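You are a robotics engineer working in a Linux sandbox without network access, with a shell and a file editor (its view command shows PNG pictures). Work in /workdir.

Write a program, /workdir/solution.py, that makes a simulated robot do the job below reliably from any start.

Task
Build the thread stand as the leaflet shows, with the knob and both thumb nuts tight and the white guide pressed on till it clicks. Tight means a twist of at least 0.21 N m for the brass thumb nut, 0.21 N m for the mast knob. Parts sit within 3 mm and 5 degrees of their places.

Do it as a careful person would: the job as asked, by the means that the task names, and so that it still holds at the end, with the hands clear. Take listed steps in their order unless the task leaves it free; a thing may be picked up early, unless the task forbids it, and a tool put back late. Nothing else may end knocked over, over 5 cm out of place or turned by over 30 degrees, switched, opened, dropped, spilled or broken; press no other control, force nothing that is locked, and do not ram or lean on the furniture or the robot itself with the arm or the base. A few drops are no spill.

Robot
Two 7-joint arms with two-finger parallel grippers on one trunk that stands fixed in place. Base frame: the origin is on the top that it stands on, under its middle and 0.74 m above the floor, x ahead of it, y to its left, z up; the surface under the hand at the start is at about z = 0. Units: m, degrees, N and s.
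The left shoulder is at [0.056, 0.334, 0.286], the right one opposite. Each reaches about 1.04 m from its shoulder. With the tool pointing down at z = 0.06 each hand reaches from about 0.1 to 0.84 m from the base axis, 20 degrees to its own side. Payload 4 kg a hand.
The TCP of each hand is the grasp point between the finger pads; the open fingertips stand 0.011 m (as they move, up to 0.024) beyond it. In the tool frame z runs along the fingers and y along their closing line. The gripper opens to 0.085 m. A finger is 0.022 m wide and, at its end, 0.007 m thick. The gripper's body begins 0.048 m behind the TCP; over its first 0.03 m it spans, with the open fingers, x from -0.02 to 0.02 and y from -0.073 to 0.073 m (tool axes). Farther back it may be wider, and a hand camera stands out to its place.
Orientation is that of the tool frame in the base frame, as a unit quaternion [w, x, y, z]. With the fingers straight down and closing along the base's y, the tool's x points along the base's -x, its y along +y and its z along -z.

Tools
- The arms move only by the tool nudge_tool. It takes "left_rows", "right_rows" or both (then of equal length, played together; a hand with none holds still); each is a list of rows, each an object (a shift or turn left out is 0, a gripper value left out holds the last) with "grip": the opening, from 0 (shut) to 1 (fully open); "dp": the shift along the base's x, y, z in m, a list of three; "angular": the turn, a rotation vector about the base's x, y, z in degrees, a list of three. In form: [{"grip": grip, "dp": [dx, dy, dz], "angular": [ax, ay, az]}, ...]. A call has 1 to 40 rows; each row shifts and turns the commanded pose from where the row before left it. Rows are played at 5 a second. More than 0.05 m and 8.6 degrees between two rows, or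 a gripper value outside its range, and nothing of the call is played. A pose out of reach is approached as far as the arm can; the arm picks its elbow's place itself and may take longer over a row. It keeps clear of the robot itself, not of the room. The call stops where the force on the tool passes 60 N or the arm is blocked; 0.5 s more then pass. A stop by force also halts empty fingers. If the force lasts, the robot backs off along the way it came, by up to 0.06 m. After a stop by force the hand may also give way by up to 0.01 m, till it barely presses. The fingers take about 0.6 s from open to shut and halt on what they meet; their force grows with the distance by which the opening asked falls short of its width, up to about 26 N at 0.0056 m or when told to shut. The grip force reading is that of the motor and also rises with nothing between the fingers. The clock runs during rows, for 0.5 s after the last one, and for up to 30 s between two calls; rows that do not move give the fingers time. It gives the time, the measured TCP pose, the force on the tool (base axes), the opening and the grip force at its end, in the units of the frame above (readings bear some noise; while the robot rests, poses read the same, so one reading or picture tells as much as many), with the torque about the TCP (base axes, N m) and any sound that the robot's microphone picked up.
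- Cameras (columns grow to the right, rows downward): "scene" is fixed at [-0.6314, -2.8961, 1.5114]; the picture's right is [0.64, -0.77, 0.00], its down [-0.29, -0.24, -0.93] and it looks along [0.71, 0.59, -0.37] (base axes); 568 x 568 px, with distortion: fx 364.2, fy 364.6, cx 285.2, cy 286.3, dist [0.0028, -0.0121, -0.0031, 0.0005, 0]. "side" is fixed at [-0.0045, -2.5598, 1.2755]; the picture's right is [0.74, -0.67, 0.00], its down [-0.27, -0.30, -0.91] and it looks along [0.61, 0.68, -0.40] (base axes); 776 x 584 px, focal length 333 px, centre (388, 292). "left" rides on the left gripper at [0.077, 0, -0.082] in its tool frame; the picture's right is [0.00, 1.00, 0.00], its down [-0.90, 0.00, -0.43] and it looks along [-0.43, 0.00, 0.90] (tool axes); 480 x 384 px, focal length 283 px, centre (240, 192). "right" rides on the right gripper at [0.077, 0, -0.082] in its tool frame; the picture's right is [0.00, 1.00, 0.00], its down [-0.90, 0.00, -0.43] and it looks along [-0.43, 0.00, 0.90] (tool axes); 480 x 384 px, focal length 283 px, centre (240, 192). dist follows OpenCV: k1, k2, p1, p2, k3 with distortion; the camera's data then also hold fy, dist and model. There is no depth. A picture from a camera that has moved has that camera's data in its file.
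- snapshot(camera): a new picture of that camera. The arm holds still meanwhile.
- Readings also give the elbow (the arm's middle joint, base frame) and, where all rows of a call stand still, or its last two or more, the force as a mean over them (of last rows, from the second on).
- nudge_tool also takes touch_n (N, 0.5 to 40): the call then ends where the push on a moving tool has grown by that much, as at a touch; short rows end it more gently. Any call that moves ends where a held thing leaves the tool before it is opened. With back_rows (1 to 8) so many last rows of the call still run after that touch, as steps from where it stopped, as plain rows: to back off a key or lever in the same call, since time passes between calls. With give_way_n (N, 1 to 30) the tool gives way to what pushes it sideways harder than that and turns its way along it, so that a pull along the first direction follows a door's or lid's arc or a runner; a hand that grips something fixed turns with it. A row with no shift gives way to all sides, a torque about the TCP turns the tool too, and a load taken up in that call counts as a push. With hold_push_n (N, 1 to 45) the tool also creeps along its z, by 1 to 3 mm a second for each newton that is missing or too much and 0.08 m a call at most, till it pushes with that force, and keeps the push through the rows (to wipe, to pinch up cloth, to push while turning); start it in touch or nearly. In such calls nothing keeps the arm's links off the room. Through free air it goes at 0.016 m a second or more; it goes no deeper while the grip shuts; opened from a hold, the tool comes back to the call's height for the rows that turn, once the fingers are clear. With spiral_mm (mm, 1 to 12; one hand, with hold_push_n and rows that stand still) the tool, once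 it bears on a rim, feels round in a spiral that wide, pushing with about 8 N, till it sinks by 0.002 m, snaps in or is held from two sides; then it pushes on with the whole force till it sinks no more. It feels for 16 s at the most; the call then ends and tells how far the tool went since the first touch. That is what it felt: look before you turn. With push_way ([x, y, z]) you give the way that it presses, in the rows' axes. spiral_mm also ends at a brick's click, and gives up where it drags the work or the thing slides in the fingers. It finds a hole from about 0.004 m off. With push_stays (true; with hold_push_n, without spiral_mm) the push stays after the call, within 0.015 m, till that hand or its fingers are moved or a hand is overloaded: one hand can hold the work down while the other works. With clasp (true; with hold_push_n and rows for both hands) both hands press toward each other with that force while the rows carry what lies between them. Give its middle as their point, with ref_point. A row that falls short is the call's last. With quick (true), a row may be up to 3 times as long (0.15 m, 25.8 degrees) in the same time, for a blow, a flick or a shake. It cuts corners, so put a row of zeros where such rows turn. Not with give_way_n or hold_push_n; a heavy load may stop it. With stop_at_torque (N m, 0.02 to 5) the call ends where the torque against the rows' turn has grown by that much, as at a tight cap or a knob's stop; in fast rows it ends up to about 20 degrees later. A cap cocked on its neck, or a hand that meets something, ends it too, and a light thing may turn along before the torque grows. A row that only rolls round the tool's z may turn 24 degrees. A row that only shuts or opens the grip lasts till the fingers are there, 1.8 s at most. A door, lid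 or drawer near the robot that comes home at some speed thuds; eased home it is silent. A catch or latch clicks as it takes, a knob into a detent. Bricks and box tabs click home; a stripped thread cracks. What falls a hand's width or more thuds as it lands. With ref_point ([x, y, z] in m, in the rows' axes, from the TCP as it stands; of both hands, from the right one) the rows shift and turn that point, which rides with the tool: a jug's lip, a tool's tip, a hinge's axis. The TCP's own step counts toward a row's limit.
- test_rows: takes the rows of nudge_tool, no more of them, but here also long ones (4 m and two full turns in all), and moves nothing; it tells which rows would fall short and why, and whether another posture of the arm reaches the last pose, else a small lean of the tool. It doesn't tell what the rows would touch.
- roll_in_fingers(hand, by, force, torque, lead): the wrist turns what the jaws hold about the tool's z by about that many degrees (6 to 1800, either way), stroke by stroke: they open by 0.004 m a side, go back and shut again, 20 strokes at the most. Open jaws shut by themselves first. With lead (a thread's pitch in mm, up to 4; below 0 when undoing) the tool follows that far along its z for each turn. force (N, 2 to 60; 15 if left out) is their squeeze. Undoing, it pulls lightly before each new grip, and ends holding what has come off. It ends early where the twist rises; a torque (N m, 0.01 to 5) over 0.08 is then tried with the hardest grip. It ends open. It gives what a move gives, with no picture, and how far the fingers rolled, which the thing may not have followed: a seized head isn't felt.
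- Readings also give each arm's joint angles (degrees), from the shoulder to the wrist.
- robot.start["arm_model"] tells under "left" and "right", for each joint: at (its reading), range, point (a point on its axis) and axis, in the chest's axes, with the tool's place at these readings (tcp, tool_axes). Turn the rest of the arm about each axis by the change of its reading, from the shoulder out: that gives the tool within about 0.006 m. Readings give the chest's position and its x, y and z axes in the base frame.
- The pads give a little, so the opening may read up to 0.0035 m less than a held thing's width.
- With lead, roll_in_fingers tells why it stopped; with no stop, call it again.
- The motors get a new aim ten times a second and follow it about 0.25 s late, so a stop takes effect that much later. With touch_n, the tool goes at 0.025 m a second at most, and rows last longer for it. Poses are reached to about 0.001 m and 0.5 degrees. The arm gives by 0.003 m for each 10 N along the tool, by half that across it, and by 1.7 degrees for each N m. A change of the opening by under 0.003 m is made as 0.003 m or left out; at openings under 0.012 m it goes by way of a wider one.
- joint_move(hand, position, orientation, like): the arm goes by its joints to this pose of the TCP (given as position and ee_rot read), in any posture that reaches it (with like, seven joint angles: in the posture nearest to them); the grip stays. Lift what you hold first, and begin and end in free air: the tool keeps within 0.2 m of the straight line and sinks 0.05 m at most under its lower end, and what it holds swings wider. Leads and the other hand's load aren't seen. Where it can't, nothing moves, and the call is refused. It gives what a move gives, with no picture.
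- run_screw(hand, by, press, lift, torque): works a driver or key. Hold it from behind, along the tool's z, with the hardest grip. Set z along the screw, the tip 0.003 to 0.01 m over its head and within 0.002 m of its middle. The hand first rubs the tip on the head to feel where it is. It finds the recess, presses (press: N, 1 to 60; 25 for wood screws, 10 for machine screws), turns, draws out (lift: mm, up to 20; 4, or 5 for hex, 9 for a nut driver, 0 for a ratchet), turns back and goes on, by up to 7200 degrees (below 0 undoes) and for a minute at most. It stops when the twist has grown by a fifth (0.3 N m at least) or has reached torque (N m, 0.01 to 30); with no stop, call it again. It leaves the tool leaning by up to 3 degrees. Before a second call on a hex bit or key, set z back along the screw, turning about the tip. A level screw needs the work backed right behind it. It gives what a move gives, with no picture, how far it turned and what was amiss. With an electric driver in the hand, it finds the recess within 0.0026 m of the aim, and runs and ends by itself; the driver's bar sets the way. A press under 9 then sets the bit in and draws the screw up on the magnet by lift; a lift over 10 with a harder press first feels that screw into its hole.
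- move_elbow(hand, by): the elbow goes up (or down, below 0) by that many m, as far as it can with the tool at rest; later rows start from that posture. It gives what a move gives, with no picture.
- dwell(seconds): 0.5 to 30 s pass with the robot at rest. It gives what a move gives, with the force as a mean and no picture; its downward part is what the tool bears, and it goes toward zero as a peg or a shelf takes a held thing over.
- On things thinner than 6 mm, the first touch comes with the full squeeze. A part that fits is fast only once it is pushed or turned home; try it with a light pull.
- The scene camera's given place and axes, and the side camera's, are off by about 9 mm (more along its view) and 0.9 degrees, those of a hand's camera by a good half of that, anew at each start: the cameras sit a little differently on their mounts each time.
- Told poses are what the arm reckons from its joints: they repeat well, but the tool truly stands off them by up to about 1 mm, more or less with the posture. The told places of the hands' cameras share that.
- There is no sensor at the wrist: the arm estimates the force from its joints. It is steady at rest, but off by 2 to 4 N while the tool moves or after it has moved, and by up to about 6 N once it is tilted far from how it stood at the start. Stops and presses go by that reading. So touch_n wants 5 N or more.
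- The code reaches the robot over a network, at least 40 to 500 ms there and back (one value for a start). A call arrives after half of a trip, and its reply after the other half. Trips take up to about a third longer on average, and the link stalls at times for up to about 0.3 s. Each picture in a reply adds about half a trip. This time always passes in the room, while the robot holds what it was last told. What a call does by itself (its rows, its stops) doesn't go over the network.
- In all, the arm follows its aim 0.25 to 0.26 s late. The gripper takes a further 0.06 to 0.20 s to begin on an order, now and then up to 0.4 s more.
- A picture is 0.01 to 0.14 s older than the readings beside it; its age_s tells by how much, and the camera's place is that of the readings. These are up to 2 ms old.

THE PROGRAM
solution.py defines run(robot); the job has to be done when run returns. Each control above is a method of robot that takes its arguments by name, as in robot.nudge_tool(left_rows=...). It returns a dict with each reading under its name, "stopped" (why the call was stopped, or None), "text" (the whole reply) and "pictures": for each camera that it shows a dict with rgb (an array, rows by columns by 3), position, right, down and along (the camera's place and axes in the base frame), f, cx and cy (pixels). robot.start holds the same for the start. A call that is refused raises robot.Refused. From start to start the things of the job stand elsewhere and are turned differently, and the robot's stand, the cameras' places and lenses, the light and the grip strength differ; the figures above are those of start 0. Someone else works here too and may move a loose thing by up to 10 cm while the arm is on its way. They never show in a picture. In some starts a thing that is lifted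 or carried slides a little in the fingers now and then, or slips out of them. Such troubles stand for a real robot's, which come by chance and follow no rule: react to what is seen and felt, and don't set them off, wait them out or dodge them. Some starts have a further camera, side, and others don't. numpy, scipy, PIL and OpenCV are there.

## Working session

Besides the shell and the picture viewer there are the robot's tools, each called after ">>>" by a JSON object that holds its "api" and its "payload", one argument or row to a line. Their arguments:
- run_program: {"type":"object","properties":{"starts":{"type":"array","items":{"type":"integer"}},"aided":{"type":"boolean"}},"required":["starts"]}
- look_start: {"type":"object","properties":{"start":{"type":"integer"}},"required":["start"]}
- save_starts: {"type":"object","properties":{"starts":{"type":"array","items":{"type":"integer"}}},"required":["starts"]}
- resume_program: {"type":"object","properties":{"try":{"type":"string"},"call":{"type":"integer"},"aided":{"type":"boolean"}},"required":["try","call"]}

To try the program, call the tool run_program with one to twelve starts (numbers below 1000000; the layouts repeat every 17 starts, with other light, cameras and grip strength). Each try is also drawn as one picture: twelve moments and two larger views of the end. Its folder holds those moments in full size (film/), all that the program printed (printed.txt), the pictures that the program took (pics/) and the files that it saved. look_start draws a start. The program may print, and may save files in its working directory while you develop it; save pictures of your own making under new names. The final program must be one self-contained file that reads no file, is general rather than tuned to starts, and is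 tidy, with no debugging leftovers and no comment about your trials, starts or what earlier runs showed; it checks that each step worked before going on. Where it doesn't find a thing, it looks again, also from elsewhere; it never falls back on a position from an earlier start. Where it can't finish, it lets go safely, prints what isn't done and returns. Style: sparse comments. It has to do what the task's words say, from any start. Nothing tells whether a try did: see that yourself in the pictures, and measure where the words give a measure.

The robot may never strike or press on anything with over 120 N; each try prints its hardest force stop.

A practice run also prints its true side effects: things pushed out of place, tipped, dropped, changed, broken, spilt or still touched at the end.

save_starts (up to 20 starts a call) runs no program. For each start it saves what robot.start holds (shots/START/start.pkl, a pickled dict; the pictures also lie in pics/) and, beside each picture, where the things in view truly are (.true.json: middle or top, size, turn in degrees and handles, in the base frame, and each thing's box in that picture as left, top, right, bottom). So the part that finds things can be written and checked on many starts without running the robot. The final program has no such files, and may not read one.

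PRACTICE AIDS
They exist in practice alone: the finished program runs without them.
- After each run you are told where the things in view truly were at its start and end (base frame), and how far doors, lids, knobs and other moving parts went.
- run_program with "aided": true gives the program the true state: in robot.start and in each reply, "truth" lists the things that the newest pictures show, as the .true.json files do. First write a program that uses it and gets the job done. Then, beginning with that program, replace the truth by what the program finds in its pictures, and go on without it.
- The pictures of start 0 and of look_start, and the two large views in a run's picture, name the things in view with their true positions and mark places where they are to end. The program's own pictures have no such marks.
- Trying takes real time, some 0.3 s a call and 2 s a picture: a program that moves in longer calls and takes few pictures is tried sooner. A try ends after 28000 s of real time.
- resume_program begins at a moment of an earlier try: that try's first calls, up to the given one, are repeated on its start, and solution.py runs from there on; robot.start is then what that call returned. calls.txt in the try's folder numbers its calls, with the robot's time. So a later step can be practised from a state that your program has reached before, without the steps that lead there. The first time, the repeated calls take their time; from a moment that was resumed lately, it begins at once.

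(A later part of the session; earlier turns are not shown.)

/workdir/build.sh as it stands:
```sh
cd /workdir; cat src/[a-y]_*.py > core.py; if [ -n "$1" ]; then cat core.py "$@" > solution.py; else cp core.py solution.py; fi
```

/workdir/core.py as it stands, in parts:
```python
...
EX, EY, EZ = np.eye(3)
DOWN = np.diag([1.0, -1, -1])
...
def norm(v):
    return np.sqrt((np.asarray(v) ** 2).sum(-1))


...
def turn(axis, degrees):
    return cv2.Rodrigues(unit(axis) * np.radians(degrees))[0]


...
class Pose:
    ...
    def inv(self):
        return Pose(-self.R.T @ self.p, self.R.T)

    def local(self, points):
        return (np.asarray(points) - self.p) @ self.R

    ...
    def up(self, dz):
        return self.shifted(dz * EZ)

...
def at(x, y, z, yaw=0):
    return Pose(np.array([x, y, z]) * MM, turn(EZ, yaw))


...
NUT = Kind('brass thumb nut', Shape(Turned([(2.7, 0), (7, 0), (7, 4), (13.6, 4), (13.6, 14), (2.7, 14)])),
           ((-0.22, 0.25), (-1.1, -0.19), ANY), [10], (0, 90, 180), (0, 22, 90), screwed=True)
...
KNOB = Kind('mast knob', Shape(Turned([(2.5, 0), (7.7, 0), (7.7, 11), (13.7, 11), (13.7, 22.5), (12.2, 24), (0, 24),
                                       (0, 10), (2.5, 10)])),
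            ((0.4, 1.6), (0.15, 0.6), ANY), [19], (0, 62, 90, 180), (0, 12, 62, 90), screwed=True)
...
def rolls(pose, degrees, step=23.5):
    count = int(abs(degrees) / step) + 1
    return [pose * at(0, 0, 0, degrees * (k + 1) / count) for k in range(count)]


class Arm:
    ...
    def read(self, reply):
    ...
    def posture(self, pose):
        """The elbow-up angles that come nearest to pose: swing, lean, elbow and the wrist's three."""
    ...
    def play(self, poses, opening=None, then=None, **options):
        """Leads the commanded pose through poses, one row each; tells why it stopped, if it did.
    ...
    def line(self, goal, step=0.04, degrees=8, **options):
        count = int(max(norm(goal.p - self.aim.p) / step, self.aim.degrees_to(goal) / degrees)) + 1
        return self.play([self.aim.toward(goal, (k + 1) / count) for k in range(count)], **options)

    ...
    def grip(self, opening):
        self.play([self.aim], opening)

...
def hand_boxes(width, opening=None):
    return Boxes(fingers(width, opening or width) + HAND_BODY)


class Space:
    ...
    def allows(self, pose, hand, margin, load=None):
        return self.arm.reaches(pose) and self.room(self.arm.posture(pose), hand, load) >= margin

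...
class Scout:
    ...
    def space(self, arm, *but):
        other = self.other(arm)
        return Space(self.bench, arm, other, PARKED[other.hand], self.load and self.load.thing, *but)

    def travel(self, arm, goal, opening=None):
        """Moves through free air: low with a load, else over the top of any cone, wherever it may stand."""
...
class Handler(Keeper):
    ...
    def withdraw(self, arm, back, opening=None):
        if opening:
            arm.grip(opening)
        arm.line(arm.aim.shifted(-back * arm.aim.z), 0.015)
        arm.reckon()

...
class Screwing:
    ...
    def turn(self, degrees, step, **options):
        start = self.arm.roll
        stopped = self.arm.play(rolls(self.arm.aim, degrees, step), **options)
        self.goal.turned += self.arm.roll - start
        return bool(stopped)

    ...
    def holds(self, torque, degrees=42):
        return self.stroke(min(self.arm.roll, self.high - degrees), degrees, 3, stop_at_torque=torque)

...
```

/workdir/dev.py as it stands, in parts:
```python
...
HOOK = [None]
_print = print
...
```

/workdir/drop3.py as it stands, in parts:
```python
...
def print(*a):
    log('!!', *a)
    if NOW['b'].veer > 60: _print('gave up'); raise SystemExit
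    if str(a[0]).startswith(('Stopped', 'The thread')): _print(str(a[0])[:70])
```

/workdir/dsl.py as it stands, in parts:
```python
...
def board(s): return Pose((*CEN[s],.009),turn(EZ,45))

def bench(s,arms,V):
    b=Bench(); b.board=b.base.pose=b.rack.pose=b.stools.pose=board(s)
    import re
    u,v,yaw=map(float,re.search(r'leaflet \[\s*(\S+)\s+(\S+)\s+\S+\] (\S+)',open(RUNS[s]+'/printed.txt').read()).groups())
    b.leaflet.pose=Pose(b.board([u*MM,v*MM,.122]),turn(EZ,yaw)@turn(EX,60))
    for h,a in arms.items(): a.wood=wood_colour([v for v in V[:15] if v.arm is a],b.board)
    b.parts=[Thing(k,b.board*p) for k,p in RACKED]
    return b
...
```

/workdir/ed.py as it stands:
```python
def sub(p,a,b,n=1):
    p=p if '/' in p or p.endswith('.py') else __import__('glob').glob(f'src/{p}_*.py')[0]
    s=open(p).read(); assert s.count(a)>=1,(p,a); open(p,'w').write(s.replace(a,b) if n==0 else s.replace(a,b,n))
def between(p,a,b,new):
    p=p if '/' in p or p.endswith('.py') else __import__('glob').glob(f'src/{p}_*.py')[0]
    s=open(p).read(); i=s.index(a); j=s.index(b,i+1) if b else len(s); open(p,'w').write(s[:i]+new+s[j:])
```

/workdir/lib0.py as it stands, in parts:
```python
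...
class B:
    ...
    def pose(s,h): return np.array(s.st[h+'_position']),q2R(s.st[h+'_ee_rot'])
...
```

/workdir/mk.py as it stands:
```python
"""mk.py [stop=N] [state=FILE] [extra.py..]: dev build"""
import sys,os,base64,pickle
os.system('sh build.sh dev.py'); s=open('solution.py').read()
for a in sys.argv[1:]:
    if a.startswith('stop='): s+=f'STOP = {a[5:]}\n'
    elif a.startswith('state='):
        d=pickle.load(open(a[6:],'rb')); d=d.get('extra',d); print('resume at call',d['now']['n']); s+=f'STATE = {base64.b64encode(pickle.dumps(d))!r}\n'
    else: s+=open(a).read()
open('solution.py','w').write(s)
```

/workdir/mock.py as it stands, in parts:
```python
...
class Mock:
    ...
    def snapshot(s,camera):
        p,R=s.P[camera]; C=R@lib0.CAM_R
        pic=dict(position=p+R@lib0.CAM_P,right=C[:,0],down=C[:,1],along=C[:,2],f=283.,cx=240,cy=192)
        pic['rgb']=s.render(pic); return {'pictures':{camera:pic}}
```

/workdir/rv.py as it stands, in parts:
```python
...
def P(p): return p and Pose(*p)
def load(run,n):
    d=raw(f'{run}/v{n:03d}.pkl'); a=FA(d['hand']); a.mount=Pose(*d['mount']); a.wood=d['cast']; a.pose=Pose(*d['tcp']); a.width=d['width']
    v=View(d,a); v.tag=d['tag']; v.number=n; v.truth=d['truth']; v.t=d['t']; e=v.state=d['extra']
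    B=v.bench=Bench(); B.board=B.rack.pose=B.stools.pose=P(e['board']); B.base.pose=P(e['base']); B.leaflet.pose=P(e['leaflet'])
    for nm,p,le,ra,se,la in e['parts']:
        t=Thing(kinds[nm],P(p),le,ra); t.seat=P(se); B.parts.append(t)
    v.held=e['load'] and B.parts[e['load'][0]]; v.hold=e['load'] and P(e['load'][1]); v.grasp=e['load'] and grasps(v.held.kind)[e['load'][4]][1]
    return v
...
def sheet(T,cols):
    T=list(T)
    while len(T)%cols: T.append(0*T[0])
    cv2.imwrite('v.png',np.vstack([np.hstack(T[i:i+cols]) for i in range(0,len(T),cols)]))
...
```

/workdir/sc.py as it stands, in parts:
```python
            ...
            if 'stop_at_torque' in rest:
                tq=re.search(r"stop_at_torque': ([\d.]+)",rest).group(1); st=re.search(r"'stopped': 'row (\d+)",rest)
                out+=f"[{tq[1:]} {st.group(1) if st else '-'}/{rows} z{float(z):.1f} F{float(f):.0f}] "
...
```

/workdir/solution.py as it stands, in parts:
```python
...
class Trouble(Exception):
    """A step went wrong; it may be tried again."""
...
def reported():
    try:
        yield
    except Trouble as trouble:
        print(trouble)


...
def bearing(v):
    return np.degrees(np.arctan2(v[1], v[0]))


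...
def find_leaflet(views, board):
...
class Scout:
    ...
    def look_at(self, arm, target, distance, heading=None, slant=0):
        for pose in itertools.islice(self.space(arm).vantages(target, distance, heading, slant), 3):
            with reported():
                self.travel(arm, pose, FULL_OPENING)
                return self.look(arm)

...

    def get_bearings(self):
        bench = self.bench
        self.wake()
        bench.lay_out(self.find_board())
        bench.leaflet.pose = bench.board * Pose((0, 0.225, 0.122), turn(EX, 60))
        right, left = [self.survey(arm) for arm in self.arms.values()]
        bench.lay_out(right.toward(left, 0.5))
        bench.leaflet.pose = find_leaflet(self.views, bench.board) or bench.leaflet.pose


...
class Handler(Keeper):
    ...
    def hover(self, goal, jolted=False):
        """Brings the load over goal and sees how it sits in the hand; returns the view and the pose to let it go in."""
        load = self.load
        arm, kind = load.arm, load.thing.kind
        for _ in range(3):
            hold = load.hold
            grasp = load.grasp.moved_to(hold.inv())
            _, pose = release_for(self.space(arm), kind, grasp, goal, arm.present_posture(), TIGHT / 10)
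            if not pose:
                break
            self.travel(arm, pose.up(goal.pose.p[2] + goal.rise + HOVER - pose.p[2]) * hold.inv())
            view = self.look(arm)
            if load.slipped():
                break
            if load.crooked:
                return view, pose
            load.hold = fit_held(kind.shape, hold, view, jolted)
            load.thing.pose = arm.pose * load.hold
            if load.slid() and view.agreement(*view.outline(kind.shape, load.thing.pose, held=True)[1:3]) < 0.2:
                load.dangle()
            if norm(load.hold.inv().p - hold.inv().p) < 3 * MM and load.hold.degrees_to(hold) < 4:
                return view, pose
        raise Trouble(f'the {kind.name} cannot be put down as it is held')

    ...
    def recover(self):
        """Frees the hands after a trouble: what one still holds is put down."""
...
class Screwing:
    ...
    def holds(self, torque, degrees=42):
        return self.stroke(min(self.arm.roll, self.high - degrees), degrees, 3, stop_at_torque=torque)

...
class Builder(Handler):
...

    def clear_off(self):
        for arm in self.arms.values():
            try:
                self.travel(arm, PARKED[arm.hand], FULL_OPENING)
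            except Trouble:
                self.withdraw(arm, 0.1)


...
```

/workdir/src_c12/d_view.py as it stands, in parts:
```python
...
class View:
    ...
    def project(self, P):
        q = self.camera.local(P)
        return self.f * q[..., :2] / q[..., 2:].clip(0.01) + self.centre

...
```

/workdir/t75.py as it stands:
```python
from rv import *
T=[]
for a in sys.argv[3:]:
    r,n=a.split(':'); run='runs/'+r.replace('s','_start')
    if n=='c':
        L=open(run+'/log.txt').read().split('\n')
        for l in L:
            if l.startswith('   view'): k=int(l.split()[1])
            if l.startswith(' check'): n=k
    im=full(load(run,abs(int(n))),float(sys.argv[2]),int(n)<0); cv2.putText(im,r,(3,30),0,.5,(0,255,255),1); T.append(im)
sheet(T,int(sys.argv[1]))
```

>>> {"api": "resume_program", "payload": {
  "try": "033_start107",
  "call": 501,
  "aided": true
}}

```text
start 107: the program ran to its end; ended at 1592 s after 264 calls; force stops 0; side effects: none; picture: runs/035_start107/film.png
truly, at the start (base frame, m): cork pad middle [0.239, 0.018, 0.014], turned 59.0 degrees; tension disc middle [0.351, -0.005, 0.021], turned 45.0 degrees; cork pad middle [0.833, 0.332, 0.01], turned 164.0 degrees; tension disc middle [0.571, 0.214, 0.021], turned 45.0 degrees; cone holder middle [0.79, 0.163, 0.027], turned 10.0 degrees; tension disc middle [0.614, 0.258, 0.021], turned 45.0 degrees; tension spring middle [0.655, 0.299, 0.028], turned 45.0 degrees; green mast middle [0.272, -0.194, 0.075], turned 45.0 degrees; orange yarn cone middle [0.693, 0.106, 0.056], turned -59.0 degrees; silver mast middle [0.76, 0.293, 0.079], turned 45.0 degrees; guide arm middle [0.525, 0.041, 0.022], turned 45.0 degrees; china guide middle [0.305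, 0.137, 0.018], turned 158.0 degrees; mast knob middle [0.496, 0.274, 0.021], turned -134.0 degrees; thread stand leaflet middle [0.272, 0.299, 0.133], turned 45.0 degrees; thread stand base middle [0.438, 0.127, 0.054], turned 45.0 degrees; thread stand board middle [0.453, 0.113, 0.015], turned 45.0 degrees
truly, at the end (base frame, m): cork pad middle [0.369, 0.103, 0.028], turned 38.0 degrees; tension disc middle [0.429, 0.044, 0.035], turned 36.0 degrees; cork pad middle [0.462, 0.197, 0.028], turned 165.0 degrees; tension disc middle [0.522, 0.137, 0.035], turned 34.0 degrees; cone holder middle [0.463, 0.197, 0.06], turned -42.0 degrees; tension disc middle [0.522, 0.137, 0.04], turned 14.0 degrees; tension spring middle [0.521, 0.136, 0.051], turned 24.0 degrees; green mast middle [0.415, 0.15, 0.092], turned 48.0 degrees; orange yarn cone middle [0.463, 0.196, 0.089], turned -30.0 degrees; silver mast middle [0.415, 0.15, 0.206], turned -39.0 degrees; guide arm middle [0.416, 0.15, 0.262], turned 52.0 degrees; china guide middle [0.475, 0.091, 0.045], turned 2.0 degrees; mast knob middle [0.415, 0.15, 0.279], turned -39.0 degrees; thread stand base middle [0.438, 0.127, 0.054], turned 45.0 degrees; thread stand board middle [0.452, 0.113, 0.015], turned 45.0 degrees; squeegee board middle [0.414, 0.194, -0.126], turned 45.0 degrees
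truly, parts that move: brown carton back bottom flap turns from 90 (shut) to 0 (open) degrees: 0 at the start, 0 to 0 on the way, 0 at the end; brown carton left bottom flap turns from 90 (shut) to 0 (open) degrees: 0 at the start, 0 to 0 on the way, 0 at the end
mast knob left free 0.31 sd 0.05 undo, mean per 4.8 deg: [-0.07 -0.05 -0.29 -0.48 -0.3  -0.26 -0.24 -0.21]
brass thumb nut right free 0.01 sd 0.00 undo, mean per 4.8 deg: [-0.18 -0.13 -0.11 -0.15 -0.16 -0.26 -0.15  0.03]
brass thumb nut left free 0.30 sd 0.09 undo, mean per 4.8 deg: [-0.09 -0.12 -0.08 -0.28 -0.36 -0.21 -0.15 -0.17]
```

```bash
cd /workdir; sh build.sh; cmp solution.py final_034.py && echo "solution.py = final build"; ls runs/035_start107/*.pkl; grep "^\[" runs/035_start107/log.txt | tr -d ' ' | cut -c1-460; export OMP_NUM_THREADS=1; python3 t75.py 3 1.3 $(for f in runs/035_start107/v*.pkl; do b=$(basename $f .pkl); echo 035s107:${b#v}; done)
```

```text
solution.py = final build
runs/035_start107/v125.pkl
runs/035_start107/v126.pkl
runs/035_start107/v127.pkl
[0.24,0.22,0.26,0.28,0.22,0.23,0.24,0.28,0.29,0.32,0.34,0.33,0.28,0.23,0.19,0.15,0.16,0.17,0.04,0.02,-0.03,-0.05,-0.09,-0.04,-0.1,-0.1,-0.17,-0.12,-0.24,-0.24,-0.25,-0.13,0.02,-0.03,-0.09,0.04,0.15,0.12,0.01,-0.1,0.04,0.01,0.04,0.06,0.09,0.11,0.14,-0.05,0.05,0.05,0.07,0.09,0.15,0.13,0.04,0.02,0.1,0.13,0.17,0.2,0.04,0.03,0.1,0.08]
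[-0.17,-0.14,-0.14,-0.17,-0.2,-0.17,-0.18,-0.19,-0.19,-0.18,-0.22,-0.13,-0.06,-0.03,-0.06,-0.1,-0.05,-0.07,-0.05,-0.06,-0.13,-0.13,-0.15,-0.13,-0.11,-0.16,-0.27,-0.22,-0.13,-0.11,-0.1,-0.05,-0.08,-0.16,-0.15,-0.19,-0.13,-0.08,-0.2,-0.17,-0.16,-0.15,-0.3,-0.27,-0.29,-0.34,-0.27,-0.23,-0.11,-0.17,-0.16,-0.12,-0.19,-0.19,-0.15,-0.05,-0.12,-0.11,0.02,0.03,0.17,0.13,0.08,0.15]
[0.21,0.13,0.16,0.21,0.12,0.3,0.32,0.27,0.23,0.15,0.06,0.19,0.12,0.18,0.25,0.25,0.15,0.21,0.38,0.27,0.22,0.12,0.11,0.28,0.16,0.1,0.23,0.09,-0.05,-0.18,-0.07,-0.14,0.05,-0.07,-0.05,-0.11,0.08,-0.24,-0.11,-0.04,-0.01,-0.05,-0.06,0.15,0.04,0.11,0.25,0.3,0.22,0.18,0.05,0.13,0.13,0.14,0.18,0.17,0.26,0.12,0.1,0.09,0.16,0.07,0.0,0.24]
```

View /workdir/v.png

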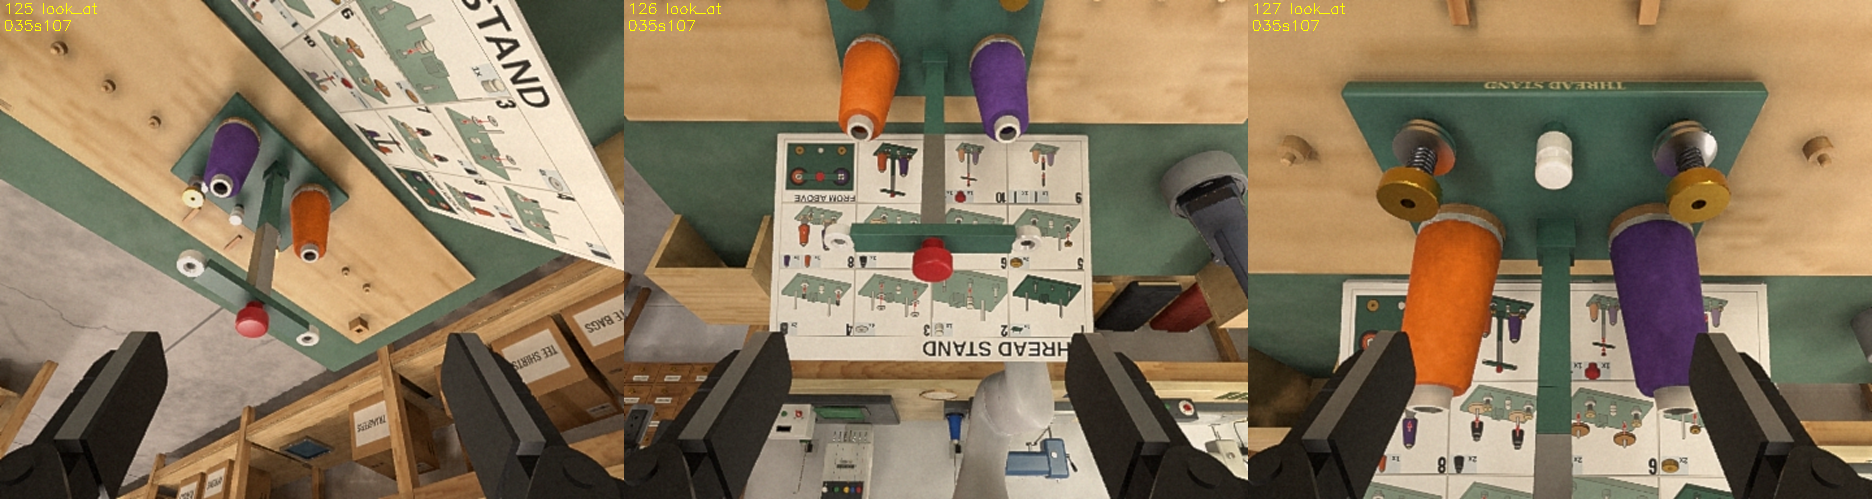

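```bash
cd /workdir; cat > exp11.py <<'E'

def hook(b):
    for a in b.arms.values():
        a.read(b.robot.r.start); a.aim = a.pose
    B = b.bench
    for t in [t for t in B.parts if t.kind is NUT] + [t for t in B.parts if t.kind is KNOB]:
        arm = b.arms['left' if B.board.local(t.middle)[0] > -0.05 else 'right']
        p = t.pose.p + EZ * (0.0294 if t.kind is NUT else 0.034)
        sp = b.space(arm, t); hand = hand_boxes(0.027, 0.037)
        poses = [Pose(p, turn(EZ, y) @ DOWN) for y in range(0, 360, 15)]
        poses = [q for q in poses if all(sp.allows(q.up(h) * at(0, 0, 0, r), hand, 0.003) for h in (0, 0.045) for r in (0, -20, 20))]
        q = min(poses, key=lambda q: abs(arm.posture(q)[5]))
        b.travel(arm, q.up(0.045), 0.037); arm.line(q, 0.01)
        def ang():
            s = b.robot.snapshot(camera=arm.hand)
            O = [o for o in s['truth'] if o['name'] in (t.kind.name, 'guide arm') and norm(o['centre'] - t.middle) < 0.03]
            return [(o['name'][-4:], [v for k, v in o.items() if 'turn' in k or 'yaw' in k]) for o in O]
        def twist(deg):
            arm.line(q); arm.grip(0); arm.play(rolls(arm.aim, deg, 3)); a = arm.reply[arm.hand + '_wrist_torque'][2]
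            arm.grip(0.036); return round(a - arm.reply[arm.hand + '_wrist_torque'][2], 2)
        a0 = ang(); T = [twist(14) for _ in range(16)]
        _print(t.kind.name, arm.hand, 'tighten mean %.3f +- %.3f' % (np.mean(T), np.std(T) / 4), a0, '->', ang())
        _print('  undo', [(twist(-6), [x[1] for x in ang()]) for _ in range(9)])
        b.withdraw(arm, 0.045, 0.037)
HOOK[0] = hook
E
python3 mk.py state=runs/033_start107/v124.pkl exp11.py
```

```text
resume at call 499
```

>>> {"api": "resume_program", "payload": {
  "try": "033_start107",
  "call": 501,
  "aided": true
}}

```text
start 107: the program ran to its end; ended at 1732 s after 346 calls; force stops 0; side effects: none; picture: runs/036_start107/film.png
truly, at the start (base frame, m): cork pad middle [0.239, 0.018, 0.014], turned 59.0 degrees; tension disc middle [0.351, -0.005, 0.021], turned 45.0 degrees; cork pad middle [0.833, 0.332, 0.01], turned 164.0 degrees; tension disc middle [0.571, 0.214, 0.021], turned 45.0 degrees; cone holder middle [0.79, 0.163, 0.027], turned 10.0 degrees; tension disc middle [0.614, 0.258, 0.021], turned 45.0 degrees; tension spring middle [0.655, 0.299, 0.028], turned 45.0 degrees; green mast middle [0.272, -0.194, 0.075], turned 45.0 degrees; orange yarn cone middle [0.693, 0.106, 0.056], turned -59.0 degrees; silver mast middle [0.76, 0.293, 0.079], turned 45.0 degrees; guide arm middle [0.525, 0.041, 0.022], turned 45.0 degrees; china guide middle [0.305, 0.137, 0.018], turned 158.0 degrees; mast knob middle [0.496, 0.274, 0.021], turned -134.0 degrees; thread stand leaflet middle [0.272, 0.299, 0.133], turned 45.0 degrees; thread stand base middle [0.438, 0.127, 0.054], turned 45.0 degrees; thread stand board middle [0.453, 0.113, 0.015], turned 45.0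 degrees
truly, at the end (base frame, m): cork pad middle [0.369, 0.103, 0.028], turned 38.0 degrees; tension disc middle [0.429, 0.044, 0.035], turned 35.0 degrees; tension disc middle [0.428, 0.044, 0.04], turned 16.0 degrees; purple yarn cone middle [0.37, 0.103, 0.089], turned 17.0 degrees; cork pad middle [0.462, 0.197, 0.028], turned 165.0 degrees; tension disc middle [0.522, 0.137, 0.04], turned 13.0 degrees; green mast middle [0.416, 0.15, 0.092], turned 48.0 degrees; orange yarn cone middle [0.463, 0.196, 0.089], turned -30.0 degrees; silver mast middle [0.416, 0.15, 0.206], turned -41.0 degrees; guide arm middle [0.416, 0.149, 0.262], turned 49.0 degrees; china guide middle [0.475, 0.09, 0.045], turned 2.0 degrees; mast knob middle [0.416, 0.15, 0.279], turned -74.0 degrees; brass thumb nut middle [0.428, 0.044, 0.067], turned 72.0 degrees; brass thumb nut middle [0.522, 0.137, 0.067], turned -138.0 degrees; thread stand base middle [0.438, 0.127, 0.054], turned 45.0 degrees; thread stand leaflet middle [0.272, 0.299, 0.133], turned 45.0 degrees
brass thumb nut right tighten mean 0.021 +- 0.016 [(' nut', [72.0])] -> [(' nut', [71.0])]
  undo [(-0.09, [[71.0]]), (-0.08, [[71.0]]), (-0.06, [[71.0]]), (-0.02, [[71.0]]), (-0.08, [[72.0]]), (0.0, [[72.0]]), (0.08, [[72.0]]), (-0.07, [[72.0]]), (0.07, [[72.0]])]
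brass thumb nut left tighten mean 0.191 +- 0.031 [(' nut', [-137.0])] -> [(' nut', [-141.0])]
  undo [(-0.29, [[-141.0]]), (-0.2, [[-141.0]]), (-0.3, [[-140.0]]), (0.0, [[-140.0]]), (-0.27, [[-140.0]]), (-0.09, [[-139.0]]), (-0.13, [[-139.0]]), (-0.3, [[-138.0]]), (-0.24, [[-138.0]])]
mast knob left tighten mean 0.311 +- 0.028 [(' arm', [45.0]), ('knob', [-76.0])] -> [(' arm', [42.0]), ('knob', [-88.0])]
  undo [(0.16, [[48.0], [-82.0]]), (-0.34, [[50.0], [-80.0]]), (-0.32, [[49.0], [-79.0]]), (-0.33, [[49.0], [-78.0]]), (-0.3, [[49.0], [-78.0]]), (-0.27, [[49.0], [-77.0]]), (-0.31, [[49.0], [-76.0]]), (-0.08, [[49.0], [-75.0]]), (-0.09, [[49.0], [-74.0]])]
```

```bash
cd /workdir; sh build.sh; cmp solution.py final_034.py && echo "solution.py = final build"
```

```text
solution.py = final build
```

```bash
cd /workdir; sed -n 4,20p runs/036_start107/log.txt | cut -c1-100; awk '/^STEP 7/,/^STEP 8/' runs/033_start107/log.txt | tail -22 | cut -c1-140 | sed "s/stop_at_//; s/'stopped': //"; awk '/^STEP 8/,/^STEP 9/' runs/033_start107/log.txt | tail -18 | cut -c1-140 | sed "s/stop_at_//; s/'stopped': //" | grep "torque\|tighten"
```

```text
   #504 t1332.3 r1 [-65.6, -52.0, 81.1] F[0.0, 5.7, 1.5] w28.1 J3,7 10,-53 e0.60  
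   #505 t1334.0 r5 [-65.6, -51.6, 81.2] F[-1.5, 8.4, 2.1] w27.7 J3,7 14,-64 e0.60  
   #506 t1335.0 r1 [-66.2, -52.2, 80.5] F[-2.2, 5.7, 3.3] w36.9 J3,7 14,-64 e0.60  
   #507 t1336.1 r2 [-65.9, -52.5, 81.2] F[-1.1, 3.1, 0.6] w36.9 J3,7 10,-53 e0.60  
   #508 t1337.4 r1 [-65.4, -52.4, 81.3] F[-0.8, 5.1, 1.8] w28.1 J3,7 10,-53 e0.60  
   #509 t1339.1 r5 [-65.7, -51.5, 80.9] F[0.2, 7.1, 0.0] w27.7 J3,7 14,-64 e0.60  
   #510 t1340.2 r1 [-66.3, -52.7, 80.4] F[-0.9, 4.1, -0.3] w36.9 J3,7 14,-64 e0.60  
   #511 t1341.4 r2 [-66.1, -52.5, 80.3] F[0.6, 1.7, 1.5] w36.9 J3,7 10,-53 e0.60  
   #512 t1342.7 r1 [-65.2, -52.3, 80.9] F[2.4, 4.7, 1.5] w28.1 J3,7 10,-53 e0.60  
   #513 t1344.4 r5 [-65.6, -51.7, 80.8] F[1.1, 5.2, 1.2] w27.7 J3,7 14,-65 e0.60  
   #514 t1345.5 r1 [-65.9, -52.2, 80.7] F[1.2, 3.5, 1.6] w36.9 J3,7 14,-65 e0.60  
   #515 t1346.6 r2 [-65.6, -52.4, 80.8] F[-1.3, 4.6, 1.4] w36.9 J3,7 10,-53 e0.60  
   #516 t1347.8 r1 [-66.0, -51.5, 80.7] F[0.1, 5.3, 2.5] w28.1 J3,7 10,-53 e0.60  
   #517 t1349.5 r5 [-65.7, -51.8, 80.8] F[1.8, 6.7, 1.3] w27.7 J3,7 14,-64 e0.60  
   #518 t1350.6 r1 [-66.2, -52.3, 81.1] F[0.4, 4.9, 0.7] w36.9 J3,7 14,-65 e0.60  
   #519 t1351.7 r2 [-66.1, -51.9, 80.9] F[-1.4, 3.7, 0.4] w36.9 J3,7 10,-53 e0.60  
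   #520 t1352.8 r1 [-65.7, -51.8, 80.8] F[0.6, 4.2, 0.0] w28.1 J3,7 10,-53 e0.60  
   #208 t489.6 r15 [-64.8, -52.9, 79.6] F[-1.5, 3.1, 1.3] w28.1 J3,7 -60,91 e0.52  
   #209 t493.8 r12 [-64.9, -52.2, 79.3] F[-5.6, -0.9, -0.6] w28.1 J3,7 67,-88 e0.50 {'torque': 0.28} 
   #210 t500.2 r15 [-64.0, -53.8, 80.4] F[0.5, 2.0, 0.5] w27.4 J3,7 -66,88 e0.49  
   #211 t505.1 r12 [-64.4, -51.4, 79.5] F[-3.0, 4.1, 1.5] w27.0 J3,7 69,-87 e0.50 {'torque': 0.28} 
   #212 t511.3 r15 [-64.4, -53.2, 79.8] F[-1.1, 1.9, -0.9] w28.1 J3,7 -61,91 e0.51  
   #213 t513.4 r12 [-64.2, -51.7, 79.7] F[-3.0, 4.5, 1.9] w27.7 J3,7 -6,34 e0.60 {'torque': 0.28} {'row 6 (: the torque g
   #214 t515.4 r4 [-65.8, -53.2, 81.2] F[-3.0, 4.8, 2.2] w27.7 J3,7 -6,34 e0.60  
   #215 t516.7 r15 [-65.5, -52.9, 81.3] F[-0.9, 3.9, 1.9] w28.1 J3,7 -5,30 e0.60 {'torque': 0.28} {'row 3 (: the torque g
   #216 t518.8 r4 [-65.8, -52.9, 81.2] F[-1.1, 1.9, 0.8] w28.1 J3,7 -4,30 e0.60  
   #217 t522.5 r11 [-65.4, -52.6, 81.1] F[0.6, 4.1, -0.6] w27.7 J3,7 3,6 e0.60 {'torque': 0.5} 
   #218 t524.4 r4 [-65.4, -52.6, 81.1] F[-0.3, 4.9, -1.0] w28.1 J3,7 3,5 e0.60  
   #219 t529.2 r11 [-65.3, -52.5, 81.1] F[-0.6, 2.7, 0.7] w27.7 J3,7 11,-19 e0.60 {'torque': 0.5} 
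   #220 t531.1 r4 [-65.4, -52.5, 81.0] F[-2.2, 2.7, 1.4] w27.7 J3,7 11,-20 e0.60  
   #221 t535.6 r11 [-65.1, -52.7, 81.0] F[-1.8, 3.6, -0.1] w27.7 J3,7 18,-44 e0.59 {'torque': 0.5} 
   #222 t537.9 r4 [-65.1, -52.7, 81.0] F[-2.2, 3.9, -0.4] w27.7 J3,7 18,-44 e0.59  
   #223 t541.4 r15 [-65.1, -52.2, 80.9] F[0.0, 4.4, 1.2] w27.4 J3,7 26,-63 e0.59 {'torque': 0.28} {'row 11 : the torque g
 tighten: True turned 2315 range -130 130 
   #224 t542.5 r1 [-65.1, -52.2, 80.9] F[-0.1, 4.7, 1.1] w36.5 J3,7 26,-63 e0.59  
   #225 t543.8 r3 [-65.2, -52.0, 126.1] F[-0.3, 4.5, -1.1] w36.5 J3,7 27,-65 e0.61  
   view 61 #226 let_go
 seat_in: 0.33 -0.1 
STEP 8 brass thumb nut after call 226 t543.8 cpu 82
   #256 t658.4 l12 [67.5, -51.3, 80.7] F[-0.7, -0.1, 1.3] w27.7 J3,7 8,-43 e0.61 {'torque': 0.28} {'row 5 (: the torque g
   #258 t661.7 l15 [67.5, -51.7, 81.5] F[-0.6, 1.5, 0.7] w27.7 J3,7 7,-42 e0.61 {'torque': 0.28} {'row 3 (: the torque gr
   #260 t668.7 l11 [67.3, -51.5, 81.2] F[-1.3, 2.5, 0.4] w27.7 J3,7 -1,-18 e0.61 {'torque': 0.5} 
   #262 t673.6 l11 [67.7, -52.0, 81.5] F[1.6, 3.2, 0.5] w27.7 J3,7 -9,6 e0.61 {'torque': 0.5} 
   #264 t679.2 l11 [67.4, -52.2, 81.7] F[0.5, 1.6, 0.5] w27.4 J3,7 -17,30 e0.60 {'torque': 0.5} 
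   #266 t685.4 l15 [67.1, -51.8, 81.6] F[-0.5, 1.0, 2.3] w27.4 J3,7 -25,54 e0.60 {'torque': 0.28} {'row 12 : the torque g
 tighten: True turned 2296 range -130 130 
```

```bash
cd /workdir; export OMP_NUM_THREADS=1; grep -oh "'heard': '[a-z ,]*'" runs/0[23]*/log.txt | sort | uniq -c; sed -n '/^def find_leaflet/,/^\(def\|class\) [a-zA-Z]/p' src/f_bench.py | head -30; cat > t86.py <<'E'
from rv import *
n=bad=0
for f in sorted(glob.glob('runs/0[23]*/state0.pkl')):
    e=pickle.load(open(f,'rb')); L=P(e['board']).inv()*P(e['leaflet']); n+=1
    if abs(L.p[0])<.002 and abs(L.p[1]-.225)<.003: bad+=1; print(f,(L.p*1e3).round(1))
print(n,bad)
T=[]
for r in ('033_start99','020_start21','020_start24'):
    best=None
    for k in range(2,16):
        v=load('runs/'+r,k); L=P(pickle.load(open(f'runs/{r}/state0.pkl','rb'))['leaflet'])
        x,y=np.meshgrid(np.linspace(-.21,.21,560),np.linspace(.06,-.15,280))
        q=v.project(L(np.c_[x.ravel(),y.ravel(),0*x.ravel()])).reshape(280,560,2).astype('f4')
        ok=((q>0)&(q<[480,300])).all(2).mean()
        if not best or ok>best[0]: best=ok,cv2.remap(np.ascontiguousarray(v.rgb[:,:,::-1]),q[...,0],q[...,1],cv2.INTER_CUBIC)
    T.append(best[1])
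sheet(T,3)
E
grep -n "def project\|def pixels" src/d_view.py; python3 t86.py
```

```text
     84 'heard': 'snap'
    137 'heard': 'thud'
      3 'heard': 'thud, thud'
      1 'heard': 'thud, thud, thud'
def find_leaflet(views, board):
    def pale(rgb):
        return 2.5 * np.log(rgb[..., 2])
    half, rest = (0.21, 0.151), Pose((0, 0.0755, 0.131 - BOARD_TOP), turn(EX, 60))
    seed = board * at(0, 160, 0)
    _, pose = hunt(views, pale, half, rest, seed, (0.2, 0.05, 8), (0.008, 0.005, 2), 0.007)
    score, pose = hunt(views, pale, half, rest, pose, (0.01, 0.008, 1.5), (0.002, 0.002, 0.5), 0.004)
    return pose * rest if score > 0.2 else None


def calibrate(arm, views, plate):
37:    def project(self, P):
95 0
```

View /workdir/v.png

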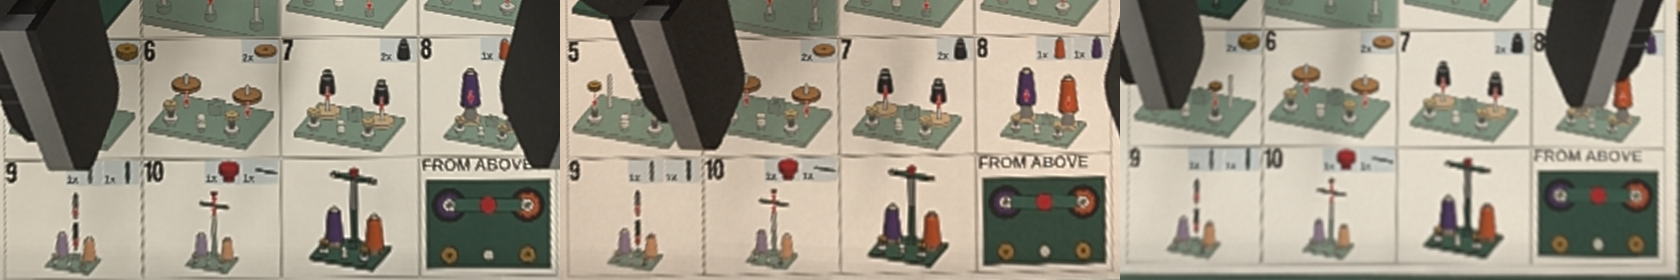

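```bash
cd /workdir; export OMP_NUM_THREADS=1; python3 - <<'E'
from ed import *
sub('l','''        for _ in range(3):
            if self.holds(0.5, 30):''','''        for _ in range(8):
            if self.holds(0.5, 30):''')
sub('l','''    def clear_off(self):
''','''    def clear_off(self):
        with reported():
            self.recover()
''')
sub('i','''        bench.leaflet.pose = find_leaflet(self.views, bench.board) or bench.leaflet.pose''','''        bench.leaflet.pose = self.locate_leaflet()''')
sub('i','''    def get_bearings(self):''','''    def locate_leaflet(self):
        board = self.bench.board
        for side in (-90, -50, -130, -20):
            pose = find_leaflet(self.views, board)
            if pose:
                return pose
            for arm in self.arms.values():
                self.look_at(arm, board([0.1 * arm.side, 0.12, 0]), 0.42, bearing(board.R[:, 0]) + side)
        raise Trouble('the leaflet is not to be seen')

    def get_bearings(self):''')
E
sh build.sh; awk 'length>120' src/*; python3 lint.py; timeout 400 python3 t26.py 3; diff final_034.py solution.py; cp solution.py final_037.py
```

```text
unused in surface {'n'}
undefined set()
once ['__call__', '__mul__']
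attrs never read set()
[]
2298
s 3 na guide:r93t30 | robot 719s calls 280 cpu 47s
1640a1641,1650
>     def locate_leaflet(self):
>         board = self.bench.board
>         for side in (-90, -50, -130, -20):
>             pose = find_leaflet(self.views, board)
>             if pose:
>                 return pose
>             for arm in self.arms.values():
>                 self.look_at(arm, board([0.1 * arm.side, 0.12, 0]), 0.42, bearing(board.R[:, 0]) + side)
>         raise Trouble('the leaflet is not to be seen')
> 
1648c1658
<         bench.leaflet.pose = find_leaflet(self.views, bench.board) or bench.leaflet.pose
---
>         bench.leaflet.pose = self.locate_leaflet()
2068c2078
<         for _ in range(3):
---
>         for _ in range(8):
2268a2279,2280
>         with reported():
>             self.recover()
```

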